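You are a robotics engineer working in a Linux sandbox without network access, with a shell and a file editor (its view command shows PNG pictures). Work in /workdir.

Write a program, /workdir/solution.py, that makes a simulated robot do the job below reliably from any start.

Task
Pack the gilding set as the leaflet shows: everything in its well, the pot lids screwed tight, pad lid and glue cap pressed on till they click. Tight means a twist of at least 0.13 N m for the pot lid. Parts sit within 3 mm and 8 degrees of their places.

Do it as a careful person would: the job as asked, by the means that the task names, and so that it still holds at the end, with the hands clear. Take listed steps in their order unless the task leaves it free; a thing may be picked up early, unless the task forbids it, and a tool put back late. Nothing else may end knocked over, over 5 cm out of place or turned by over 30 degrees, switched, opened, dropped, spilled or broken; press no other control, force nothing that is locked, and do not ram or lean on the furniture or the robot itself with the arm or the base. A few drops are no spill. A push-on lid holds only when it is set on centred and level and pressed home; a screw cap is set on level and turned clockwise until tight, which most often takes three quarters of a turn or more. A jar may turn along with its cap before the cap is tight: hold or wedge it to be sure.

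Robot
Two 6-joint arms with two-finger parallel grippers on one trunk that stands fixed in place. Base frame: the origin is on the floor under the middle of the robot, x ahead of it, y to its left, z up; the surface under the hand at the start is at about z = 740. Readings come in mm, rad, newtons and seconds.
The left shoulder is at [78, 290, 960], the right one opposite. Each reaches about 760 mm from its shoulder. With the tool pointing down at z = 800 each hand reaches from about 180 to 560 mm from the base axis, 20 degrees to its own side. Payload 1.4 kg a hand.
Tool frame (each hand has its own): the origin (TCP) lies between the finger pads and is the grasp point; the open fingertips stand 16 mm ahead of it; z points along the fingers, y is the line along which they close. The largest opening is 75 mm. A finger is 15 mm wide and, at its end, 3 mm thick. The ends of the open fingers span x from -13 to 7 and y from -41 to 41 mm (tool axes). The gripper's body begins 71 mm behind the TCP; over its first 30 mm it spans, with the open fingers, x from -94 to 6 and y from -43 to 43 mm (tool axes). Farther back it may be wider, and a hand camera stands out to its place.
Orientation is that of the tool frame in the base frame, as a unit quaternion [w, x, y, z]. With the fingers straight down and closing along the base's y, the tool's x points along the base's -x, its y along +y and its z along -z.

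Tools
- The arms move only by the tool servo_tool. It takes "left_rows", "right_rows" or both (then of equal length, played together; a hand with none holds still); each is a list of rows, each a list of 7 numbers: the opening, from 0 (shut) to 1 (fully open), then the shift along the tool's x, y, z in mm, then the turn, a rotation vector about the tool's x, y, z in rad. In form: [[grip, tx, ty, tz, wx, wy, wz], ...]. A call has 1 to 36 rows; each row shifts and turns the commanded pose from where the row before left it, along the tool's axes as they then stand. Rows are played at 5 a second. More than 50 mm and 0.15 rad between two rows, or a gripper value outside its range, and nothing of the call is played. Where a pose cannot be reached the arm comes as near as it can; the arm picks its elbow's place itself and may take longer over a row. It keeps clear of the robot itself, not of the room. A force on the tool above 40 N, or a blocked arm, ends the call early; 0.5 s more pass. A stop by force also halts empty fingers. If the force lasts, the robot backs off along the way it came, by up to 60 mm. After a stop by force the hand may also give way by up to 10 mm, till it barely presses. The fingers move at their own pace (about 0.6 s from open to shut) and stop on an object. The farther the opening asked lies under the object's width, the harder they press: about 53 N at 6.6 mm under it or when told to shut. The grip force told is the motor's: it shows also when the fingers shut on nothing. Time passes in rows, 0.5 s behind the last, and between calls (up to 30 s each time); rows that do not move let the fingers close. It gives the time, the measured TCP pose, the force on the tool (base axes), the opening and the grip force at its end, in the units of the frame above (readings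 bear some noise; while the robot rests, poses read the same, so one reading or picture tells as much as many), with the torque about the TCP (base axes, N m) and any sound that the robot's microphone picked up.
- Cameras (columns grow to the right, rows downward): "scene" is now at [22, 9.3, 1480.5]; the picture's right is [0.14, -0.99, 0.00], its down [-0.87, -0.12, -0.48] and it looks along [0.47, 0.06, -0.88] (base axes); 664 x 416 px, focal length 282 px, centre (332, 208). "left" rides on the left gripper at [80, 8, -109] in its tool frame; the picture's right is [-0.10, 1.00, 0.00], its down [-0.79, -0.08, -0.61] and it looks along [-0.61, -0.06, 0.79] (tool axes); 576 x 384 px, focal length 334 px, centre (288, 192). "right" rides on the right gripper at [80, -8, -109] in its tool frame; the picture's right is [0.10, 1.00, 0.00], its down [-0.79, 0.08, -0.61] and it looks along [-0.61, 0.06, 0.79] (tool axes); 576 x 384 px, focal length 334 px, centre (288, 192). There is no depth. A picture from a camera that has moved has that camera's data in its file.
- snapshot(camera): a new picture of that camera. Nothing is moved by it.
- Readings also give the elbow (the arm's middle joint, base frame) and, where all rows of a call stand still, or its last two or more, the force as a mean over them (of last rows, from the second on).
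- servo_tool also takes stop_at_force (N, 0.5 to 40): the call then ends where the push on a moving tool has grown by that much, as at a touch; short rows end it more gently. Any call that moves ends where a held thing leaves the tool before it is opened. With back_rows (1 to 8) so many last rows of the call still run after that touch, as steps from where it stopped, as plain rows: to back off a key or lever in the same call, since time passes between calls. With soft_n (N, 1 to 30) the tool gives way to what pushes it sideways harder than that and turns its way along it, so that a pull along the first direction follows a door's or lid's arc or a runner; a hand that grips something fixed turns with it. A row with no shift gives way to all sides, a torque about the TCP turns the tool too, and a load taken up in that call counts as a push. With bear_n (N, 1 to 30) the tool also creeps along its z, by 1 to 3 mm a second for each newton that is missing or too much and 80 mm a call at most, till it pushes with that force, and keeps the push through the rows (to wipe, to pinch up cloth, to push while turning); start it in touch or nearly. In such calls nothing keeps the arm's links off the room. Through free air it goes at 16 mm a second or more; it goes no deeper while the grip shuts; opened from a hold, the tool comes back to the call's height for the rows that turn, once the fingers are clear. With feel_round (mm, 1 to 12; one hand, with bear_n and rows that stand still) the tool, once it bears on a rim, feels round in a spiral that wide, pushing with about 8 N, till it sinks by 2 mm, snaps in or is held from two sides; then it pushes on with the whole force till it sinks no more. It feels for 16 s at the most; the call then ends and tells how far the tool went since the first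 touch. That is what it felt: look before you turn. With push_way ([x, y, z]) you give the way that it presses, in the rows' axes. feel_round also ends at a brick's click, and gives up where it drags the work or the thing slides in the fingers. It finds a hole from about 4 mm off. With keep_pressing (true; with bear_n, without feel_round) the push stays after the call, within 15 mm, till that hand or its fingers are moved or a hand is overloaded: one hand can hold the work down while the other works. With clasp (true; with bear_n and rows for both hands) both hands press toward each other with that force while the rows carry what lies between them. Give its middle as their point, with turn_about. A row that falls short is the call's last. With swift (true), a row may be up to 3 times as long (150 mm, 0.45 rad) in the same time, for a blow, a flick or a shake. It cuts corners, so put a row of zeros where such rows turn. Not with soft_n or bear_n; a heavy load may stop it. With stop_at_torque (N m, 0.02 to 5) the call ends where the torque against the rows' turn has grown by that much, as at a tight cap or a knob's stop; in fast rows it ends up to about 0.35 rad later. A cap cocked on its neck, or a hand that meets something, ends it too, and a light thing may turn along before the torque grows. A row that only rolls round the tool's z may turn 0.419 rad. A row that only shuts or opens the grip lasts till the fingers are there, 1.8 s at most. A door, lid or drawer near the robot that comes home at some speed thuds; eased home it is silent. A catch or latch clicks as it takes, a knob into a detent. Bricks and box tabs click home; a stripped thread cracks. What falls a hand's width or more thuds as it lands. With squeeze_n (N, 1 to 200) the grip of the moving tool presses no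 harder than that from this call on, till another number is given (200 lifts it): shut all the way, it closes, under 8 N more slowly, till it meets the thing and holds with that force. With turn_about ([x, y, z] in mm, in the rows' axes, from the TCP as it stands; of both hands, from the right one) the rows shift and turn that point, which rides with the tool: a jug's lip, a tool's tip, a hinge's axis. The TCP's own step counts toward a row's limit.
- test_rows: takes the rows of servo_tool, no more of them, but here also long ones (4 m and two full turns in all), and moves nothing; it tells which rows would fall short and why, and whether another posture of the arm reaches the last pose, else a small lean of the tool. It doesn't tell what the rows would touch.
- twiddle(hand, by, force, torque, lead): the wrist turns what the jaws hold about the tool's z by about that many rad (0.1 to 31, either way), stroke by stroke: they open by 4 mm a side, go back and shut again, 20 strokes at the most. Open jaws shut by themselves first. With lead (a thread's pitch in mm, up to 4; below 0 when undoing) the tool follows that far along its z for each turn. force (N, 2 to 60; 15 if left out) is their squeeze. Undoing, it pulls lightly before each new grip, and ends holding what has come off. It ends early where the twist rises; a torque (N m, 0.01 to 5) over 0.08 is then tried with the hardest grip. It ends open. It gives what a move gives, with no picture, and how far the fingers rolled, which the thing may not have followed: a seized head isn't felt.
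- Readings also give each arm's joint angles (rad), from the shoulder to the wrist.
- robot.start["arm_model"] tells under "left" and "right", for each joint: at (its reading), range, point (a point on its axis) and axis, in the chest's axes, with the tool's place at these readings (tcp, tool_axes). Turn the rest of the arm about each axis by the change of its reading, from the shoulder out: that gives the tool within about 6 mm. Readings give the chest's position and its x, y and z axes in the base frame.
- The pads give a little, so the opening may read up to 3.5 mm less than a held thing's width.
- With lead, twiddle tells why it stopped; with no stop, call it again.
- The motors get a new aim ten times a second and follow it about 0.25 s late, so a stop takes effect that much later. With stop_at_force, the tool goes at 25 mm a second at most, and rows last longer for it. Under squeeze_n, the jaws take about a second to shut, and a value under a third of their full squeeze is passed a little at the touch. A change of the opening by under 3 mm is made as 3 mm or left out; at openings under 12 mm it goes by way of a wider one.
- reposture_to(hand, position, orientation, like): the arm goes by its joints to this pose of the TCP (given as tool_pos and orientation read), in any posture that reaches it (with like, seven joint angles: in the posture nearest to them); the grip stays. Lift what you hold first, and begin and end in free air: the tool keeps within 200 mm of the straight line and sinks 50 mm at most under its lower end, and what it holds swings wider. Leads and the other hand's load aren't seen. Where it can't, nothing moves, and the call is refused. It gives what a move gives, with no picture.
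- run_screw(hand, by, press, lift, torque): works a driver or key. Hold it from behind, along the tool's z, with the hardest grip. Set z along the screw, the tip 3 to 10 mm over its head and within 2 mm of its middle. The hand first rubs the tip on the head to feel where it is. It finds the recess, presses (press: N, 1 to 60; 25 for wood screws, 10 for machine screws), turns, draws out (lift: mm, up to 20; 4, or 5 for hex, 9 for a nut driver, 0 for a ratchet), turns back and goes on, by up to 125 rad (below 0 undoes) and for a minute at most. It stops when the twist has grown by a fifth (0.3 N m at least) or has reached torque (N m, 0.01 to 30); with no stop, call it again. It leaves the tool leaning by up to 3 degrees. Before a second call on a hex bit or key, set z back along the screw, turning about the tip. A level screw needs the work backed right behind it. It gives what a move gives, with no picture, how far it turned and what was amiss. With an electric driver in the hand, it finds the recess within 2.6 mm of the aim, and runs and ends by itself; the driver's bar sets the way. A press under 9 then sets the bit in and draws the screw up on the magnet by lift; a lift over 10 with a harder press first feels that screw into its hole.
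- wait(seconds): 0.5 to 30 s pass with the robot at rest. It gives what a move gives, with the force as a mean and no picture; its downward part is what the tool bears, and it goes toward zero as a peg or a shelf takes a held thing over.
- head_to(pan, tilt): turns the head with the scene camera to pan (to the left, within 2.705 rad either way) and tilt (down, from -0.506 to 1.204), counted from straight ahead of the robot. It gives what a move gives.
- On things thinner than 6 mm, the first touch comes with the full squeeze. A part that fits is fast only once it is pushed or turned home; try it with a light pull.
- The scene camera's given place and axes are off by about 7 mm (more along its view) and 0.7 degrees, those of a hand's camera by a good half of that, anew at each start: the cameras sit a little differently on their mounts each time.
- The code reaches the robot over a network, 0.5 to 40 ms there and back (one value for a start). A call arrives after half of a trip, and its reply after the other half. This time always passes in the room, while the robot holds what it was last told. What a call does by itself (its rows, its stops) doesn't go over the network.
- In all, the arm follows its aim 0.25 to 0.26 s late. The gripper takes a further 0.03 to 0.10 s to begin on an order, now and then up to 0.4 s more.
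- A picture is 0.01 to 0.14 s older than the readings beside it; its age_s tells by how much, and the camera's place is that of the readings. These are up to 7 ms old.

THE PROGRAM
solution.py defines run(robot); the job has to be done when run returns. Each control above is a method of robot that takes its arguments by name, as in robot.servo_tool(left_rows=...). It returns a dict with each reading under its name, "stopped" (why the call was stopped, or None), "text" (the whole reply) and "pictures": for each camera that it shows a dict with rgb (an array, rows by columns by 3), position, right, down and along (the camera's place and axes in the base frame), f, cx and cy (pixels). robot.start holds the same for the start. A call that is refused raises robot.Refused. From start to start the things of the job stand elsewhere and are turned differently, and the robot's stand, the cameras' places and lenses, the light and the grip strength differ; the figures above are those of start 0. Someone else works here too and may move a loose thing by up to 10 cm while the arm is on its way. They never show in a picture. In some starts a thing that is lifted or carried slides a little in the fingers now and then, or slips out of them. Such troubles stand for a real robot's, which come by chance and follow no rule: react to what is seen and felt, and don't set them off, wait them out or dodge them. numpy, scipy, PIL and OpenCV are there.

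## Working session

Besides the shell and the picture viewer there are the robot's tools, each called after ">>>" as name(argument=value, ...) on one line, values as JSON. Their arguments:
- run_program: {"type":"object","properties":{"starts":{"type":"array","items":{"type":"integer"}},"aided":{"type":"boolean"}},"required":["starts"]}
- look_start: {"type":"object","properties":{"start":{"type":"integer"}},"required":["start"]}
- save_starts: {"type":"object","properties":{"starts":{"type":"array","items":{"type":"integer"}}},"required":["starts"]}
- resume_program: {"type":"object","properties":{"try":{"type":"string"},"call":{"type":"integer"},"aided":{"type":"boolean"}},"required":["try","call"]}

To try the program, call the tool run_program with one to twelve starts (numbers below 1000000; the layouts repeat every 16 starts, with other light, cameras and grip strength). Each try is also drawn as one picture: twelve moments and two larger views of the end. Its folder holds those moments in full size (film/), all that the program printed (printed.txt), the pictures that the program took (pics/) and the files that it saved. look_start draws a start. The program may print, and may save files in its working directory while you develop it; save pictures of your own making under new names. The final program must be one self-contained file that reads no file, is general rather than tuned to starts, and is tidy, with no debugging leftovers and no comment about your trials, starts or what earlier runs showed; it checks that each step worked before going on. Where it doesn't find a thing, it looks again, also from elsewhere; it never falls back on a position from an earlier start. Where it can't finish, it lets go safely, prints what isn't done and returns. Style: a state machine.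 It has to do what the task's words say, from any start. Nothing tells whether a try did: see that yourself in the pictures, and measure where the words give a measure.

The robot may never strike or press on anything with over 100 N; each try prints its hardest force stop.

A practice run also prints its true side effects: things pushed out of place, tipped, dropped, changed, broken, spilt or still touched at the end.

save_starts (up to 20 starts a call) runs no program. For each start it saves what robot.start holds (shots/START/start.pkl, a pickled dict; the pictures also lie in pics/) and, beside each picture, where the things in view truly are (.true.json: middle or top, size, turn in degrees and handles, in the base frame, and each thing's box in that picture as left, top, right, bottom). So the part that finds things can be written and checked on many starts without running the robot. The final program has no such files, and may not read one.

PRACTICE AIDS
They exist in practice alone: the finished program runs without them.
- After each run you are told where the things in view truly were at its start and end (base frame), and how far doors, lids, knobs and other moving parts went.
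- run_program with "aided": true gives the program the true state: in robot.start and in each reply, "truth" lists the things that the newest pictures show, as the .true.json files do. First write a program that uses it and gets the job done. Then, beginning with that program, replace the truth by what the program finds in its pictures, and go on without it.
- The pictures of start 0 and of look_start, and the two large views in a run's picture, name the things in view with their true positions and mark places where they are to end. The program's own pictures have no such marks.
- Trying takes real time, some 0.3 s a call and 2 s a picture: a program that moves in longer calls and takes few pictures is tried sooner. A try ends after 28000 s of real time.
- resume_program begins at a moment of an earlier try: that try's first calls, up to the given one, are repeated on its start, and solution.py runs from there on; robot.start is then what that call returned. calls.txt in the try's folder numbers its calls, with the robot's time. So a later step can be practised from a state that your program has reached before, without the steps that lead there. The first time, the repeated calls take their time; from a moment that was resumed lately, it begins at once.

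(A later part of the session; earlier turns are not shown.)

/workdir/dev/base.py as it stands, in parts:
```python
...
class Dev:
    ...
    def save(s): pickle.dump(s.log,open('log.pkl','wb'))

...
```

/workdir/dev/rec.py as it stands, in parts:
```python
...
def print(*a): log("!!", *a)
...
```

>>> run_program(starts=[501,502,503,504,505,506,507,508,509,510,511,512], aided=false)

```text
start 501: the program ran to its end; ended at 1713 s after 1062 calls; force stops 0; side effects: none; picture: runs/044_start501/film.png
truly, at the start (base frame, mm): magenta flake pot middle [329.0, 452.0, 762.0], turned 41.0 degrees; gold flake pot middle [457.0, 400.0, 766.0], turned -90.0 degrees; green flake pot middle [362.0, 241.0, 766.0], turned -120.0 degrees; set sponge middle [650.0, -64.0, 763.0], turned 20.0 degrees; set sponge middle [397.0, -165.0, 763.0], turned -90.0 degrees; felt glue pad middle [687.0, -159.0, 749.0], turned -17.0 degrees; new star stamp middle [420.0, -222.0, 772.0], turned -63.0 degrees; new heart stamp middle [555.0, -168.0, 772.0], turned -86.0 degrees; tacky glue dropper middle [639.0, 118.0, 781.0], turned 106.0 degrees; stubby dusting brush middle [368.0, -296.0, 771.0], turned 78.0 degrees; pot lid middle [448.0, 456.0, 756.0], turned 148.0 degrees; pot lid middle [337.0, 88.0, 755.0], turned -49.0 degrees; pot lid middle [328.0, 170.0, 752.0], turned 2.0 degrees; pot lid middle [537.0, 461.0, 756.0], turned -118.0 degrees; dropper cap middle [423.0, -79.0, 759.0], turned 109.0 degrees; gilding set project board middle [497.0, 100.0, 748.0], turned -90.0 degrees
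truly, at the end (base frame, mm): magenta flake pot middle [572.0, 203.0, 771.0], turned -92.0 degrees; gold flake pot middle [572.0, 135.0, 771.0], turned -92.0 degrees; blue flake pot middle [572.0, 66.0, 771.0], turned 180.0 degrees; green flake pot middle [572.0, -1.0, 771.0], turned -92.0 degrees; set sponge middle [496.0, 223.0, 768.0], turned 90.0 degrees; set sponge middle [498.0, 189.0, 768.0], turned -90.0 degrees; felt glue pad middle [498.0, 145.0, 772.0], turned 90.0 degrees; new star stamp middle [497.0, 99.0, 777.0], turned -90.0 degrees; new heart stamp middle [498.0, 59.0, 777.0], turned -90.0 degrees; tacky glue dropper middle [496.0, 19.0, 786.0], turned 89.0 degrees; stubby dusting brush middle [497.0, -22.0, 788.0], turned -11.0 degrees; pot lid middle [572.0, -1.0, 782.0], turned 56.0 degrees; pot lid middle [572.0, 135.0, 782.0], turned -2.0 degrees; pot lid middle [572.0, 203.0, 782.0], turned 156.0 degrees; pot lid middle [572.0, 66.0, 782.0], turned 3.0 degrees; glue pad lid middle [498.0, 145.0, 779.0], turned -1.0 degrees
star into its well: it is not where it was

start 502: the program ran to its end; ended at 1532 s after 915 calls; force stops 0; side effects: none; picture: runs/044_start502/film.png
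truly, at the start (base frame, mm): magenta flake pot middle [223.0, 298.0, 760.0], turned -176.0 degrees; gold flake pot middle [359.0, 441.0, 766.0], turned -70.0 degrees; blue flake pot middle [456.0, 490.0, 761.0], turned 145.0 degrees; green flake pot middle [297.0, 102.0, 766.0], turned 175.0 degrees; set sponge middle [280.0, -322.0, 752.0], turned 118.0 degrees; set sponge middle [337.0, -176.0, 763.0], turned -114.0 degrees; felt glue pad middle [534.0, -101.0, 760.0], turned 86.0 degrees; new star stamp middle [329.0, -247.0, 772.0], turned 109.0 degrees; new heart stamp middle [447.0, -255.0, 772.0], turned -58.0 degrees; tacky glue dropper middle [535.0, 159.0, 781.0], turned -77.0 degrees; stubby dusting brush middle [467.0, -332.0, 771.0], turned -116.0 degrees; pot lid middle [282.0, 400.0, 756.0], turned -90.0 degrees; pot lid middle [418.0, 372.0, 756.0], turned -161.0 degrees; pot lid middle [222.0, 389.0, 745.0], turned -97.0 degrees; pot lid middle [557.0, 325.0, 755.0], turned 43.0 degrees; glue pad lid middle [457.0, -192.0, 757.0], turned -123.0 degrees
truly, at the end (base frame, mm): magenta flake pot middle [472.0, 202.0, 771.0], turned -92.0 degrees; gold flake pot middle [472.0, 134.0, 771.0], turned 177.0 degrees; blue flake pot middle [472.0, 66.0, 771.0], turned -3.0 degrees; green flake pot middle [472.0, -2.0, 771.0], turned -93.0 degrees; set sponge middle [398.0, 188.0, 768.0], turned 90.0 degrees; set sponge middle [397.0, 223.0, 768.0], turned -90.0 degrees; felt glue pad middle [398.0, 145.0, 772.0], turned 180.0 degrees; new star stamp middle [397.0, 99.0, 777.0], turned -90.0 degrees; new heart stamp middle [397.0, 59.0, 777.0], turned -91.0 degrees; tacky glue dropper middle [396.0, 19.0, 786.0], turned -153.0 degrees; stubby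 dusting brush middle [397.0, -21.0, 788.0], turned -146.0 degrees; pot lid middle [472.0, 66.0, 782.0], turned -167.0 degrees; pot lid middle [472.0, 134.0, 782.0], turned -43.0 degrees; pot lid middle [472.0, -2.0, 782.0], turned -115.0 degrees; pot lid middle [472.0, 202.0, 782.0], turned -144.0 degrees; glue pad lid middle [398.0, 145.0, 779.0], turned -90.0 degrees

start 503: the program ran to its end; ended at 1655 s after 1022 calls; force stops 0; side effects: none; picture: runs/044_start503/film.png
truly, at the start (base frame, mm): magenta flake pot middle [455.0, 492.0, 760.0], turned -80.0 degrees; gold flake pot middle [457.0, 400.0, 766.0], turned -90.0 degrees; set sponge middle [529.0, -319.0, 752.0], turned -145.0 degrees; set sponge middle [397.0, -165.0, 763.0], turned -90.0 degrees; felt glue pad middle [357.0, 0.0, 760.0], turned -7.0 degrees; new star stamp middle [426.0, -253.0, 772.0], turned 148.0 degrees; new heart stamp middle [497.0, -235.0, 772.0], turned -90.0 degrees; tacky glue dropper middle [675.0, -109.0, 770.0], turned 177.0 degrees; stubby dusting brush middle [439.0, -81.0, 782.0], turned -1.0 degrees; pot lid middle [395.0, 419.0, 756.0], turned 108.0 degrees; pot lid middle [331.0, 92.0, 752.0], turned 129.0 degrees; pot lid middle [648.0, 194.0, 756.0], turned -73.0 degrees; pot lid middle [358.0, 211.0, 756.0], turned -129.0 degrees; glue pad lid middle [547.0, -185.0, 757.0], turned -3.0 degrees; dropper cap middle [669.0, -33.0, 748.0], turned 170.0 degrees; gilding set project board middle [497.0, 100.0, 748.0], turned -90.0 degrees
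truly, at the end (base frame, mm): magenta flake pot middle [571.0, 202.0, 771.0], turned 179.0 degrees; gold flake pot middle [571.0, 134.0, 771.0], turned -92.0 degrees; blue flake pot middle [572.0, 66.0, 771.0], turned 179.0 degrees; green flake pot middle [571.0, -2.0, 771.0], turned 88.0 degrees; set sponge middle [497.0, 187.0, 768.0], turned 90.0 degrees; set sponge middle [497.0, 221.0, 768.0], turned 90.0 degrees; felt glue pad middle [496.0, 144.0, 772.0], turned 0.0 degrees; new star stamp middle [496.0, 98.0, 777.0], turned -90.0 degrees; new heart stamp middle [497.0, 57.0, 777.0], turned -90.0 degrees; tacky glue dropper middle [496.0, 17.0, 786.0], turned 159.0 degrees; stubby dusting brush middle [496.0, -23.0, 788.0], turned -30.0 degrees; pot lid middle [571.0, -2.0, 782.0], turned -119.0 degrees; pot lid middle [572.0, 66.0, 782.0], turned 131.0 degrees; pot lid middle [571.0, 202.0, 782.0], turned 135.0 degrees; pot lid middle [571.0, 134.0, 782.0], turned 109.0 degrees; glue pad lid middle [496.0, 144.0, 779.0], turned 1.0 degrees
blue pot into its well: it is not where it was

start 504: the program ran to its end; ended at 1584 s after 966 calls; force stops 0; side effects: none; picture: runs/044_start504/film.png
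truly, at the start (base frame, mm): magenta flake pot middle [302.0, 140.0, 766.0], turned -59.0 degrees; gold flake pot middle [337.0, 467.0, 766.0], turned 173.0 degrees; blue flake pot middle [520.0, 544.0, 755.0], turned 5.0 degrees; green flake pot middle [263.0, 317.0, 766.0], turned -4.0 degrees; set sponge middle [302.0, -247.0, 752.0], turned 86.0 degrees; set sponge middle [339.0, -170.0, 763.0], turned 178.0 degrees; felt glue pad middle [549.0, -206.0, 760.0], turned 44.0 degrees; new star stamp middle [297.0, -185.0, 772.0], turned -90.0 degrees; new heart stamp middle [397.0, -185.0, 772.0], turned -90.0 degrees; tacky glue dropper middle [293.0, 16.0, 781.0], turned 152.0 degrees; stubby dusting brush middle [411.0, -246.0, 771.0], turned -41.0 degrees; pot lid middle [280.0, 502.0, 756.0], turned -92.0 degrees; pot lid middle [290.0, 400.0, 756.0], turned 50.0 degrees; pot lid middle [428.0, 490.0, 756.0], turned 170.0 degrees; pot lid middle [575.0, 450.0, 745.0], turned -98.0 degrees; glue pad lid middle [425.0, -113.0, 757.0], turned 34.0 degrees
truly, at the end (base frame, mm): magenta flake pot middle [472.0, 251.0, 771.0], turned 178.0 degrees; gold flake pot middle [472.0, 183.0, 771.0], turned 88.0 degrees; blue flake pot middle [472.0, 116.0, 771.0], turned 178.0 degrees; green flake pot middle [472.0, 48.0, 771.0], turned 178.0 degrees; set sponge middle [397.0, 238.0, 768.0], turned -90.0 degrees; set sponge middle [398.0, 271.0, 768.0], turned -90.0 degrees; felt glue pad middle [398.0, 193.0, 772.0], turned 0.0 degrees; new star stamp middle [398.0, 148.0, 777.0], turned -90.0 degrees; new heart stamp middle [398.0, 107.0, 777.0], turned -90.0 degrees; tacky glue dropper middle [397.0, 67.0, 786.0], turned -150.0 degrees; stubby dusting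 brush middle [397.0, 27.0, 788.0], turned -116.0 degrees; pot lid middle [472.0, 48.0, 782.0], turned 102.0 degrees; pot lid middle [472.0, 183.0, 782.0], turned -132.0 degrees; pot lid middle [472.0, 116.0, 782.0], turned -73.0 degrees; pot lid middle [472.0, 251.0, 782.0], turned 96.0 degrees; glue pad lid middle [398.0, 193.0, 779.0], turned 0.0 degrees

start 505: the program ran to its end; ended at 1547 s after 944 calls; force stops 0; side effects: none; picture: runs/044_start505/film.png
truly, at the start (base frame, mm): magenta flake pot middle [413.0, 333.0, 766.0], turned 140.0 degrees; gold flake pot middle [384.0, 419.0, 766.0], turned 102.0 degrees; blue flake pot middle [307.0, 490.0, 760.0], turned 100.0 degrees; green flake pot middle [581.0, 300.0, 766.0], turned -88.0 degrees; set sponge middle [582.0, -102.0, 763.0], turned -114.0 degrees; set sponge middle [336.0, -175.0, 763.0], turned -126.0 degrees; felt glue pad middle [304.0, -2.0, 760.0], turned -33.0 degrees; new star stamp middle [347.0, -235.0, 772.0], turned -90.0 degrees; new heart stamp middle [427.0, -237.0, 772.0], turned 93.0 degrees; tacky glue dropper middle [655.0, -145.0, 770.0], turned -19.0 degrees; stubby dusting brush middle [268.0, -93.0, 771.0], turned 20.0 degrees; pot lid middle [332.0, 400.0, 756.0], turned -90.0 degrees; pot lid middle [302.0, 261.0, 756.0], turned -146.0 degrees; pot lid middle [343.0, 160.0, 756.0], turned 144.0 degrees; pot lid middle [388.0, 484.0, 752.0], turned 120.0 degrees; glue pad lid middle [447.0, -180.0, 757.0], turned -90.0 degrees
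truly, at the end (base frame, mm): magenta flake pot middle [522.0, 202.0, 771.0], turned -2.0 degrees; gold flake pot middle [522.0, 134.0, 771.0], turned -91.0 degrees; blue flake pot middle [522.0, 66.0, 771.0], turned -2.0 degrees; green flake pot middle [522.0, -1.0, 771.0], turned -92.0 degrees; set sponge middle [448.0, 223.0, 768.0], turned -90.0 degrees; set sponge middle [447.0, 188.0, 768.0], turned -90.0 degrees; felt glue pad middle [448.0, 144.0, 772.0], turned 180.0 degrees; new star stamp middle [447.0, 98.0, 777.0], turned -90.0 degrees; new heart stamp middle [447.0, 59.0, 777.0], turned -90.0 degrees; tacky glue dropper middle [448.0, 19.0, 786.0], turned -48.0 degrees; stubby dusting brush middle [447.0, -21.0, 788.0], turned -54.0 degrees; pot lid middle [522.0, 66.0, 782.0], turned -75.0 degrees; pot lid middle [522.0, 134.0, 782.0], turned -147.0 degrees; pot lid middle [522.0, 202.0, 782.0], turned 22.0 degrees; pot lid middle [522.0, -1.0, 782.0], turned -121.0 degrees; glue pad lid middle [448.0, 144.0, 779.0], turned -90.0 degrees
star into its well: it is not between the fingers

start 506: the program ran to its end; ended at 1670 s after 1064 calls; force stops 0; side effects: none; picture: runs/044_start506/film.png
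truly, at the start (base frame, mm): magenta flake pot middle [337.0, 497.0, 755.0], turned -57.0 degrees; gold flake pot middle [454.0, 449.0, 766.0], turned -111.0 degrees; blue flake pot middle [590.0, 294.0, 766.0], turned 81.0 degrees; green flake pot middle [547.0, 453.0, 766.0], turned 123.0 degrees; set sponge middle [321.0, -19.0, 752.0], turned 33.0 degrees; set sponge middle [420.0, -174.0, 763.0], turned -177.0 degrees; felt glue pad middle [538.0, -82.0, 760.0], turned -114.0 degrees; new star stamp middle [425.0, -242.0, 772.0], turned 158.0 degrees; new heart stamp middle [525.0, -256.0, 772.0], turned -39.0 degrees; tacky glue dropper middle [698.0, -173.0, 752.0], turned -90.0 degrees; stubby dusting brush middle [454.0, -313.0, 771.0], turned 48.0 degrees; pot lid middle [382.0, 400.0, 756.0], turned -90.0 degrees; pot lid middle [417.0, 158.0, 756.0], turned -76.0 degrees; pot lid middle [678.0, 357.0, 745.0], turned -19.0 degrees; pot lid middle [634.0, 478.0, 753.0], turned -109.0 degrees; glue pad lid middle [497.0, -180.0, 757.0], turned -90.0 degrees
truly, at the end (base frame, mm): magenta flake pot middle [572.0, 201.0, 771.0], turned -2.0 degrees; gold flake pot middle [572.0, 133.0, 771.0], turned -91.0 degrees; blue flake pot middle [572.0, 65.0, 771.0], turned 88.0 degrees; green flake pot middle [572.0, -2.0, 771.0], turned 88.0 degrees; set sponge middle [497.0, 221.0, 768.0], turned 90.0 degrees; set sponge middle [498.0, 187.0, 768.0], turned -90.0 degrees; felt glue pad middle [498.0, 144.0, 772.0], turned -90.0 degrees; new star stamp middle [498.0, 98.0, 777.0], turned -91.0 degrees; new heart stamp middle [497.0, 58.0, 777.0], turned -90.0 degrees; tacky glue dropper middle [497.0, 17.0, 786.0], turned -24.0 degrees; stubby dusting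 brush middle [497.0, -23.0, 788.0], turned -11.0 degrees; pot lid middle [572.0, 65.0, 782.0], turned -138.0 degrees; pot lid middle [572.0, 201.0, 782.0], turned -141.0 degrees; pot lid middle [572.0, 133.0, 782.0], turned 160.0 degrees; pot lid middle [572.0, -2.0, 782.0], turned 43.0 degrees; dropper cap middle [497.0, 17.0, 809.0], turned 150.0 degrees

start 507: the program ran to its end; ended at 1562 s after 932 calls; force stops 0; side effects: none; picture: runs/044_start507/film.png
truly, at the start (base frame, mm): magenta flake pot middle [407.0, 496.0, 755.0], turned -110.0 degrees; gold flake pot middle [371.0, 360.0, 766.0], turned -162.0 degrees; blue flake pot middle [493.0, 303.0, 766.0], turned -27.0 degrees; green flake pot middle [551.0, 435.0, 766.0], turned 178.0 degrees; set sponge middle [279.0, 71.0, 763.0], turned 156.0 degrees; set sponge middle [290.0, -217.0, 763.0], turned -8.0 degrees; felt glue pad middle [413.0, -325.0, 749.0], turned -78.0 degrees; new star stamp middle [357.0, -234.0, 772.0], turned -20.0 degrees; new heart stamp middle [404.0, -252.0, 772.0], turned -146.0 degrees; tacky glue dropper middle [541.0, 141.0, 781.0], turned -77.0 degrees; stubby dusting brush middle [346.0, -151.0, 782.0], turned -48.0 degrees; pot lid middle [340.0, 433.0, 756.0], turned -37.0 degrees; pot lid middle [493.0, 457.0, 756.0], turned 125.0 degrees; pot lid middle [265.0, 195.0, 756.0], turned -137.0 degrees; pot lid middle [206.0, 345.0, 745.0], turned 71.0 degrees; glue pad lid middle [445.0, -179.0, 757.0], turned 115.0 degrees
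truly, at the end (base frame, mm): magenta flake pot middle [471.0, 202.0, 771.0], turned 178.0 degrees; gold flake pot middle [471.0, 134.0, 771.0], turned 88.0 degrees; blue flake pot middle [471.0, 66.0, 771.0], turned -92.0 degrees; green flake pot middle [471.0, -2.0, 771.0], turned 88.0 degrees; set sponge middle [396.0, 223.0, 768.0], turned 90.0 degrees; set sponge middle [396.0, 188.0, 768.0], turned 90.0 degrees; felt glue pad middle [396.0, 143.0, 772.0], turned 0.0 degrees; new star stamp middle [396.0, 99.0, 777.0], turned -90.0 degrees; new heart stamp middle [396.0, 59.0, 777.0], turned -91.0 degrees; tacky glue dropper middle [396.0, 17.0, 786.0], turned -167.0 degrees; stubby dusting brush middle [397.0, -22.0, 788.0], turned -92.0 degrees; pot lid middle [471.0, -2.0, 782.0], turned -9.0 degrees; pot lid middle [471.0, 134.0, 782.0], turned -132.0 degrees; pot lid middle [471.0, 202.0, 782.0], turned -20.0 degrees; pot lid middle [471.0, 66.0, 782.0], turned -127.0 degrees; glue pad lid middle [396.0, 143.0, 779.0], turned -89.0 degrees
star into its well: it does not sit in its place

start 508: the program ran to its end; ended at 1558 s after 921 calls; force stops 0; side effects: none; picture: runs/044_start508/film.png
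truly, at the start (base frame, mm): magenta flake pot middle [520.0, 296.0, 766.0], turned -141.0 degrees; gold flake pot middle [457.0, 300.0, 766.0], turned -90.0 degrees; blue flake pot middle [685.0, 318.0, 755.0], turned 11.0 degrees; green flake pot middle [343.0, 22.0, 766.0], turned -44.0 degrees; set sponge middle [630.0, -285.0, 763.0], turned -37.0 degrees; set sponge middle [430.0, -304.0, 763.0], turned 165.0 degrees; felt glue pad middle [461.0, -382.0, 756.0], turned -170.0 degrees; new star stamp middle [370.0, -303.0, 772.0], turned -156.0 degrees; new heart stamp middle [553.0, -260.0, 772.0], turned -55.0 degrees; tacky glue dropper middle [637.0, 26.0, 781.0], turned -118.0 degrees; stubby dusting brush middle [374.0, -398.0, 771.0], turned 155.0 degrees; pot lid middle [390.0, 267.0, 756.0], turned -55.0 degrees; pot lid middle [582.0, 186.0, 756.0], turned -164.0 degrees; pot lid middle [628.0, 414.0, 745.0], turned 117.0 degrees; pot lid middle [651.0, 81.0, 756.0], turned 11.0 degrees; dropper cap middle [405.0, -130.0, 759.0], turned 104.0 degrees
truly, at the end (base frame, mm): magenta flake pot middle [572.0, 102.0, 771.0], turned -92.0 degrees; gold flake pot middle [572.0, 34.0, 771.0], turned -93.0 degrees; blue flake pot middle [572.0, -34.0, 771.0], turned -3.0 degrees; green flake pot middle [572.0, -102.0, 771.0], turned -3.0 degrees; set sponge middle [497.0, 121.0, 768.0], turned 90.0 degrees; set sponge middle [498.0, 87.0, 768.0], turned -90.0 degrees; felt glue pad middle [497.0, 44.0, 772.0], turned -90.0 degrees; new star stamp middle [497.0, -1.0, 777.0], turned -90.0 degrees; new heart stamp middle [497.0, -43.0, 777.0], turned -90.0 degrees; tacky glue dropper middle [497.0, -83.0, 786.0], turned -104.0 degrees; stubby dusting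 brush middle [497.0, -123.0, 788.0], turned 20.0 degrees; pot lid middle [572.0, -34.0, 782.0], turned -148.0 degrees; pot lid middle [572.0, 34.0, 782.0], turned 119.0 degrees; pot lid middle [572.0, -102.0, 782.0], turned 11.0 degrees; pot lid middle [572.0, 102.0, 782.0], turned -127.0 degrees; glue pad lid middle [497.0, 44.0, 779.0], turned 0.0 degrees
sponge into its well: it is not where it was

start 509: the program ran to its end; ended at 1583 s after 951 calls; force stops 0; side effects: none; picture: runs/044_start509/film.png
truly, at the start (base frame, mm): magenta flake pot middle [508.0, 391.0, 760.0], turned 95.0 degrees; gold flake pot middle [457.0, 300.0, 766.0], turned -90.0 degrees; blue flake pot middle [427.0, 393.0, 760.0], turned -55.0 degrees; green flake pot middle [324.0, 77.0, 761.0], turned 120.0 degrees; set sponge middle [349.0, -317.0, 763.0], turned -92.0 degrees; set sponge middle [462.0, -272.0, 763.0], turned 116.0 degrees; felt glue pad middle [390.0, -165.0, 760.0], turned 6.0 degrees; new star stamp middle [414.0, -350.0, 772.0], turned 25.0 degrees; new heart stamp middle [531.0, -357.0, 772.0], turned -146.0 degrees; tacky glue dropper middle [318.0, -129.0, 770.0], turned -154.0 degrees; stubby dusting brush middle [554.0, -182.0, 782.0], turned -114.0 degrees; pot lid middle [386.0, 270.0, 756.0], turned 56.0 degrees; pot lid middle [489.0, 236.0, 756.0], turned -94.0 degrees; pot lid middle [651.0, 114.0, 756.0], turned -161.0 degrees; pot lid middle [620.0, 269.0, 756.0], turned -143.0 degrees; glue pad lid middle [548.0, -274.0, 757.0], turned -26.0 degrees
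truly, at the end (base frame, mm): magenta flake pot middle [572.0, 102.0, 771.0], turned -2.0 degrees; gold flake pot middle [572.0, 34.0, 771.0], turned -92.0 degrees; blue flake pot middle [572.0, -34.0, 771.0], turned -92.0 degrees; green flake pot middle [572.0, -102.0, 771.0], turned -2.0 degrees; set sponge middle [497.0, 88.0, 768.0], turned 90.0 degrees; set sponge middle [498.0, 122.0, 768.0], turned -90.0 degrees; felt glue pad middle [498.0, 43.0, 772.0], turned 0.0 degrees; new star stamp middle [497.0, -2.0, 777.0], turned -90.0 degrees; new heart stamp middle [498.0, -43.0, 777.0], turned -90.0 degrees; tacky glue dropper middle [498.0, -82.0, 786.0], turned 69.0 degrees; stubby dusting brush middle [497.0, -121.0, 787.0], turned -113.0 degrees; pot lid middle [572.0, -102.0, 782.0], turned 114.0 degrees; pot lid middle [572.0, 34.0, 782.0], turned -126.0 degrees; pot lid middle [572.0, 102.0, 782.0], turned 47.0 degrees; pot lid middle [572.0, -34.0, 782.0], turned 49.0 degrees; glue pad lid middle [498.0, 43.0, 779.0], turned -90.0 degrees

start 510: the program ran to its end; ended at 1515 s after 893 calls; force stops 0; side effects: none; picture: runs/044_start510/film.png
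truly, at the start (base frame, mm): magenta flake pot middle [565.0, 94.0, 762.0], turned 28.0 degrees; gold flake pot middle [367.0, 339.0, 766.0], turned 27.0 degrees; blue flake pot middle [249.0, 385.0, 762.0], turned 49.0 degrees; green flake pot middle [247.0, 29.0, 766.0], turned -55.0 degrees; set sponge middle [548.0, -214.0, 763.0], turned -144.0 degrees; set sponge middle [297.0, -265.0, 763.0], turned -90.0 degrees; felt glue pad middle [455.0, -246.0, 760.0], turned 59.0 degrees; new star stamp middle [356.0, -341.0, 772.0], turned -134.0 degrees; new heart stamp middle [422.0, -346.0, 772.0], turned 141.0 degrees; tacky glue dropper middle [544.0, 36.0, 781.0], turned -79.0 degrees; stubby dusting brush middle [549.0, -388.0, 771.0], turned 76.0 degrees; pot lid middle [282.0, 300.0, 756.0], turned -90.0 degrees; pot lid middle [235.0, 205.0, 754.0], turned -111.0 degrees; pot lid middle [539.0, 305.0, 756.0], turned -161.0 degrees; pot lid middle [545.0, 186.0, 756.0], turned 105.0 degrees; glue pad lid middle [397.0, -280.0, 757.0], turned -90.0 degrees
truly, at the end (base frame, mm): green flake pot middle [471.0, -102.0, 771.0], turned -3.0 degrees; set sponge middle [397.0, 121.0, 768.0], turned -90.0 degrees; set sponge middle [396.0, 89.0, 768.0], turned 90.0 degrees; felt glue pad middle [396.0, 44.0, 772.0], turned 90.0 degrees; new star stamp middle [396.0, -3.0, 777.0], turned -90.0 degrees; new heart stamp middle [396.0, -42.0, 777.0], turned -90.0 degrees; tacky glue dropper middle [396.0, -82.0, 786.0], turned 160.0 degrees; stubby dusting brush middle [397.0, -123.0, 788.0], turned -89.0 degrees; pot lid middle [471.0, -102.0, 782.0], turned 59.0 degrees; pot lid middle [471.0, -34.0, 782.0], turned 108.0 degrees; pot lid middle [472.0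, 34.0, 782.0], turned 61.0 degrees; pot lid middle [471.0, 101.0, 782.0], turned 29.0 degrees; glue pad lid middle [396.0, 44.0, 779.0], turned -179.0 degrees; dropper cap middle [396.0, -82.0, 809.0], turned 78.0 degrees

start 511: the program ran to its end; ended at 1449 s after 843 calls; force stops 0; side effects: none; picture: runs/044_start511/film.png
truly, at the start (base frame, mm): magenta flake pot middle [547.0, 41.0, 766.0], turned -63.0 degrees; gold flake pot middle [373.0, 296.0, 766.0], turned -74.0 degrees; blue flake pot middle [243.0, 215.0, 766.0], turned -105.0 degrees; green flake pot middle [538.0, 393.0, 760.0], turned 155.0 degrees; set sponge middle [297.0, -96.0, 763.0], turned -172.0 degrees; set sponge middle [366.0, -289.0, 763.0], turned -106.0 degrees; felt glue pad middle [557.0, -87.0, 759.0], turned 67.0 degrees; new star stamp middle [308.0, -308.0, 772.0], turned 171.0 degrees; new heart stamp middle [397.0, -335.0, 772.0], turned -90.0 degrees; tacky glue dropper middle [219.0, -90.0, 770.0], turned 100.0 degrees; stubby dusting brush middle [417.0, -403.0, 771.0], turned -97.0 degrees; pot lid middle [294.0, 301.0, 756.0], turned 28.0 degrees; pot lid middle [342.0, 180.0, 756.0], turned -87.0 degrees; pot lid middle [236.0, 157.0, 754.0], turned 76.0 degrees; pot lid middle [412.0, 382.0, 752.0], turned -2.0 degrees; glue pad lid middle [447.0, -262.0, 757.0], turned -89.0 degrees
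truly, at the end (base frame, mm): magenta flake pot middle [472.0, 102.0, 771.0], turned -92.0 degrees; gold flake pot middle [472.0, 34.0, 771.0], turned 177.0 degrees; green flake pot middle [472.0, -102.0, 771.0], turned -2.0 degrees; set sponge middle [398.0, 122.0, 768.0], turned -90.0 degrees; set sponge middle [398.0, 88.0, 768.0], turned -90.0 degrees; felt glue pad middle [398.0, 43.0, 772.0], turned 90.0 degrees; new star stamp middle [397.0, -3.0, 777.0], turned -91.0 degrees; new heart stamp middle [397.0, -42.0, 777.0], turned -90.0 degrees; tacky glue dropper middle [397.0, -83.0, 786.0], turned 71.0 degrees; stubby dusting brush middle [397.0, -122.0, 788.0], turned 129.0 degrees; pot lid middle [472.0, -34.0, 782.0], turned -65.0 degrees; pot lid middle [472.0, 102.0, 782.0], turned 166.0 degrees; pot lid middle [472.0, 34.0, 782.0], turned 50.0 degrees; pot lid middle [472.0, -102.0, 782.0], turned 100.0 degrees; dropper cap middle [397.0, -83.0, 809.0], turned 74.0 degrees

start 512: the program ran to its end; ended at 1720 s after 1009 calls; force stops 0; side effects: none; picture: runs/044_start512/film.png
truly, at the start (base frame, mm): magenta flake pot middle [598.0, 124.0, 766.0], turned -96.0 degrees; gold flake pot middle [398.0, 407.0, 766.0], turned 132.0 degrees; blue flake pot middle [422.0, 301.0, 766.0], turned -143.0 degrees; green flake pot middle [308.0, 442.0, 760.0], turned 102.0 degrees; set sponge middle [547.0, -198.0, 763.0], turned -128.0 degrees; set sponge middle [326.0, -236.0, 763.0], turned 66.0 degrees; felt glue pad middle [280.0, -93.0, 757.0], turned -145.0 degrees; new star stamp middle [402.0, -303.0, 772.0], turned 57.0 degrees; new heart stamp middle [474.0, -274.0, 772.0], turned -1.0 degrees; tacky glue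 dropper middle [320.0, -342.0, 770.0], turned -133.0 degrees; stubby dusting brush middle [362.0, -62.0, 782.0], turned -108.0 degrees; pot lid middle [332.0, 350.0, 756.0], turned -90.0 degrees; pot lid middle [356.0, 74.0, 756.0], turned 113.0 degrees; pot lid middle [357.0, 261.0, 756.0], turned -108.0 degrees; pot lid middle [507.0, 480.0, 745.0], turned -99.0 degrees; glue pad lid middle [447.0, -230.0, 757.0], turned -90.0 degrees
truly, at the end (base frame, mm): magenta flake pot middle [522.0, 152.0, 771.0], turned 178.0 degrees; gold flake pot middle [522.0, 84.0, 771.0], turned 178.0 degrees; blue flake pot middle [522.0, 16.0, 771.0], turned 178.0 degrees; green flake pot middle [522.0, -52.0, 771.0], turned -2.0 degrees; set sponge middle [447.0, 171.0, 768.0], turned 90.0 degrees; set sponge middle [446.0, 137.0, 768.0], turned -90.0 degrees; felt glue pad middle [446.0, 94.0, 772.0], turned 90.0 degrees; new star stamp middle [446.0, 48.0, 777.0], turned -90.0 degrees; new heart stamp middle [447.0, 8.0, 777.0], turned -90.0 degrees; tacky glue dropper middle [446.0, -32.0, 786.0], turned 151.0 degrees; stubby dusting brush middle [447.0, -72.0, 788.0], turned 176.0 degrees; pot lid middle [522.0, 16.0, 782.0], turned 58.0 degrees; pot lid middle [522.0, 152.0, 782.0], turned 157.0 degrees; pot lid middle [522.0, 84.0, 782.0], turned -79.0 degrees; pot lid middle [522.0, -52.0, 782.0], turned -11.0 degrees; glue pad lid middle [446.0, 94.0, 779.0], turned 90.0 degrees
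```

```bash
cd /workdir/runs; for s in 501 502 503 504 505 506 507 508 509 510 511 512; do echo "== $s"; cat 044_start$s/printed.txt | head -20; done; ls 044_start501; ls 044_start501/film; python3 -c "
from PIL import Image
im=Image.open('/workdir/runs/044_start501/film.png');print(im.size)"
```

```text
== 501
star into its well: it is not where it was
== 502
== 503
blue pot into its well: it is not where it was
== 504
== 505
star into its well: it is not between the fingers
== 506
== 507
star into its well: it does not sit in its place
== 508
sponge into its well: it is not where it was
== 509
== 510
== 511
== 512
calls.txt
film
film.png
pics
printed.txt
solution.py
00_0s.png
01_61s.png
02_104s.png
03_174s.png
04_283s.png
05_395s.png
06_618s.png
07_807s.png
08_997s.png
09_1229s.png
10_1439s.png
11_1713s.png
(1280, 1000)
```

View /workdir/runs/044_start510/film.png

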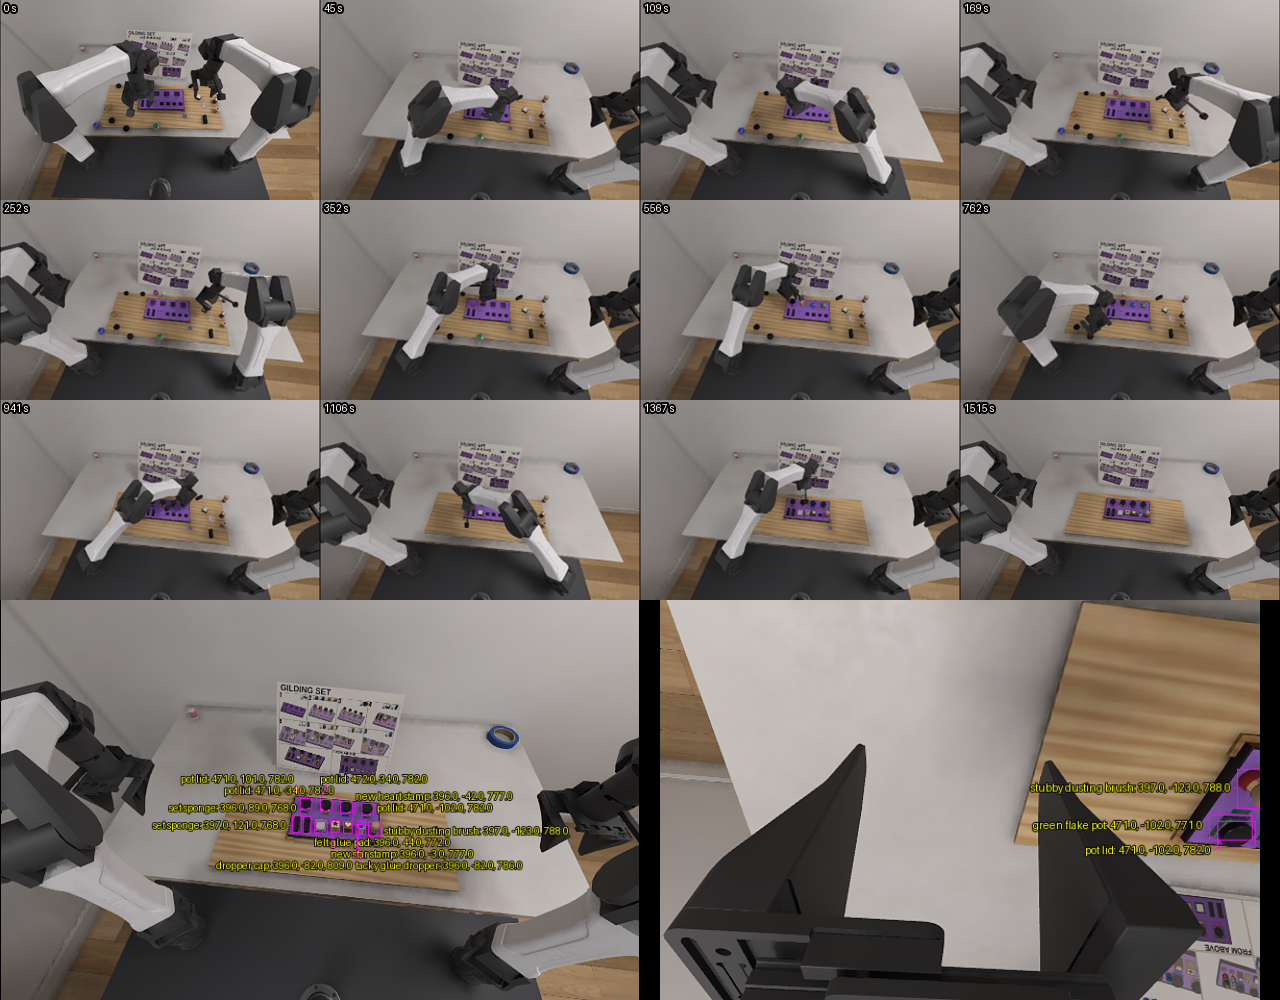

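```bash
cd /workdir/runs; python3 -c "
from PIL import Image, ImageDraw
import glob
S=list(range(501,513))
for k,grp in enumerate((S[:6],S[6:])):
    M=Image.new('RGB',(1500,1200))
    for i,s in enumerate(grp):
        im=Image.open(f'044_start{s}/film.png').convert('RGB').crop((130,700,630,900)).resize((750,300),Image.LANCZOS)
        ImageDraw.Draw(im).text((4,4),str(s),fill=(255,0,0))
        M.paste(im,((i%2)*750,(i//2)*300))
    M.crop((0,0,1500,900)).save(f'/tmp/ends{k}.png')
"; head -30 044_start501/calls.txt; grep -i -c click 044_start501/calls.txt; grep -i twiddle 044_start501/calls.txt | head -20; ls 044_start501/pics | tail -8
```

```text
1 3.2 s servo_tool
2 4.8 s servo_tool
3 5.9 s head_to
4 5.9 s snapshot
5 10.2 s servo_tool
6 11.6 s servo_tool
7 11.6 s snapshot
8 12.7 s servo_tool
9 12.7 s snapshot
10 13.8 s servo_tool
11 13.8 s snapshot
12 15.2 s servo_tool
13 15.2 s snapshot
14 20.4 s servo_tool
15 20.4 s snapshot
16 28.5 s servo_tool
17 30.6 s servo_tool
18 30.6 s snapshot
19 33.0 s servo_tool
20 33.0 s snapshot
21 41.1 s servo_tool
22 43.0 s servo_tool
23 43.0 s snapshot
24 45.9 s servo_tool
25 45.9 s snapshot
26 52.9 s servo_tool
27 52.9 s snapshot
28 60.6 s servo_tool
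29 60.6 s snapshot
30 68.4 s servo_tool
0
981_left.json
981_left.png
983_left.json
983_left.png
985_left.json
985_left.png
997_left.json
997_left.png
```

View /tmp/ends0.png

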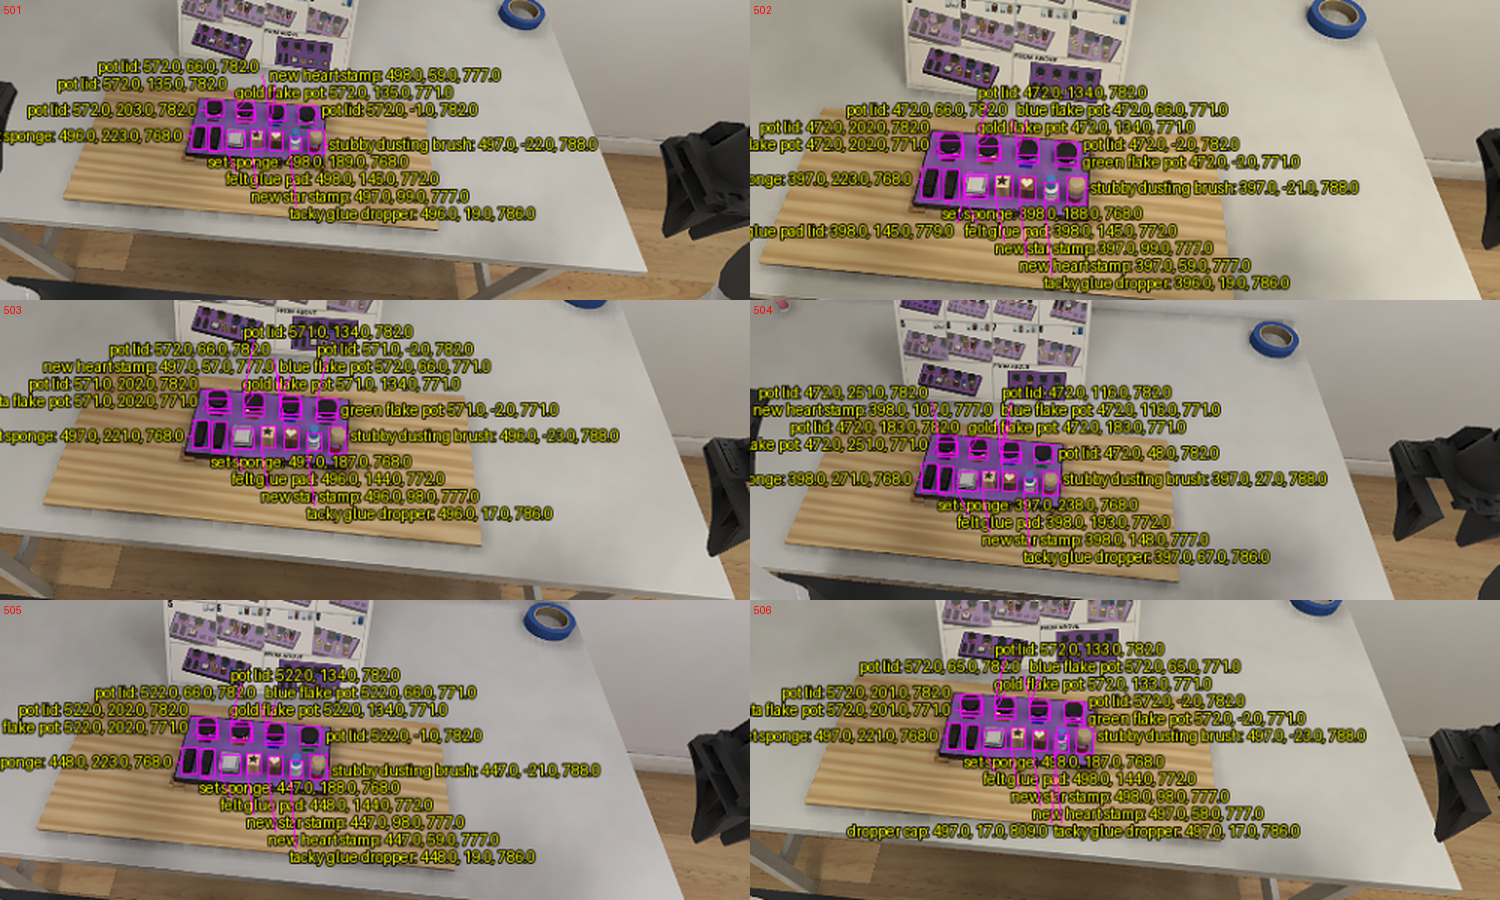

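View /tmp/ends1.png

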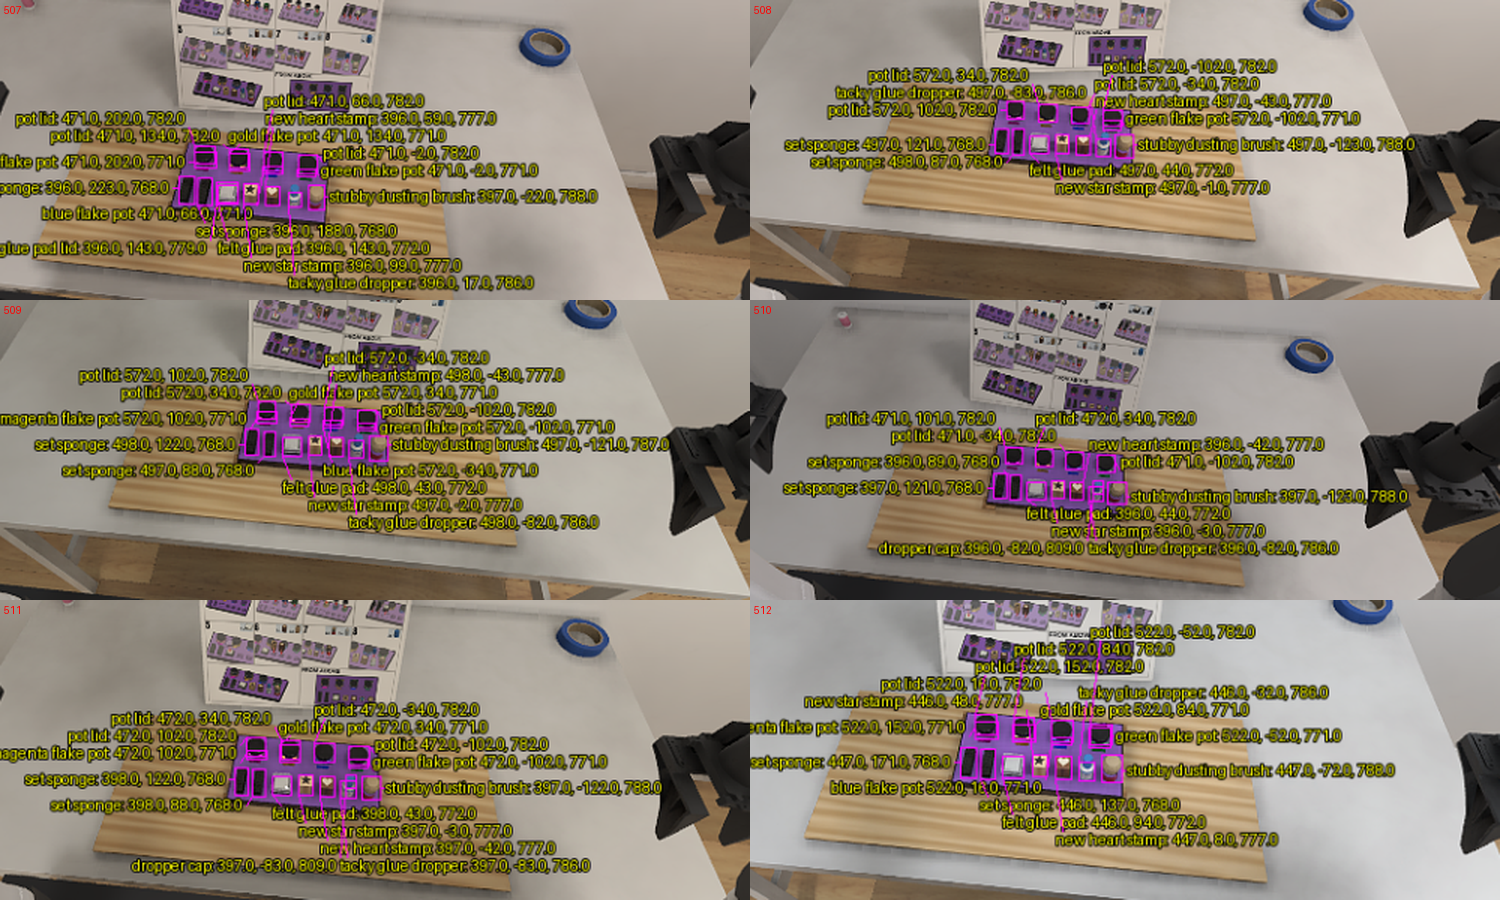

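```bash
cd /workdir; cmp solution.py /tmp/solution_044.py && echo same; grep -n -i -E "click|TIGHT|Not done" solution.py | head -50
```

```text
same
1147:def heard_click(reply):
1148:    return any(line.startswith("heard") and ("snap" in line or "click" in line) for line in reply["text"].splitlines())
1167:        self.clicked = False
1206:            self.clicked |= heard_click(reply)
1812:SNUG, TIGHT, FIRM = 0.14, 0.2, 0.35  # N m as read; TIGHT is the 0.13 that is asked for and the joints' friction
1960:        """Presses the part straight down, harder and harder, till it clicks; then eases back."""
1963:            while not self.arm.clicked and force < 32 and norm(gap(start, self.pose)[:2]) < 5 + 0.2 * force:
2023:        if twists[-1] > FIRM or min(twists[-3:]) > TIGHT or arm.opening < width - 1:
2115:                print(f"Not done: {step}")
2138:            print("Not done: the tray was not found")
2233:        self.hold, arm.clicked = Hold(bench, arm, part, width), False
2290:        wary, resisted, tight = step.failures > 0, False, False
2295:            wary, resisted, tight = stopped or twist > SNUG, twist > TIGHT, resisted and stopped and steps < 4 and twist > TIGHT
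2296:            if tight:
2302:        if not tight:
2304:            return self.failed("it does not get tight")
2309:        """Sets the pad's lid or the cap on, and presses it till it clicks."""
2318:            if hold.arm.clicked:
2323:        raise Mishap(f"the {step.name} does not click")
2344:            if hold and step.base and arm.clicked:
```

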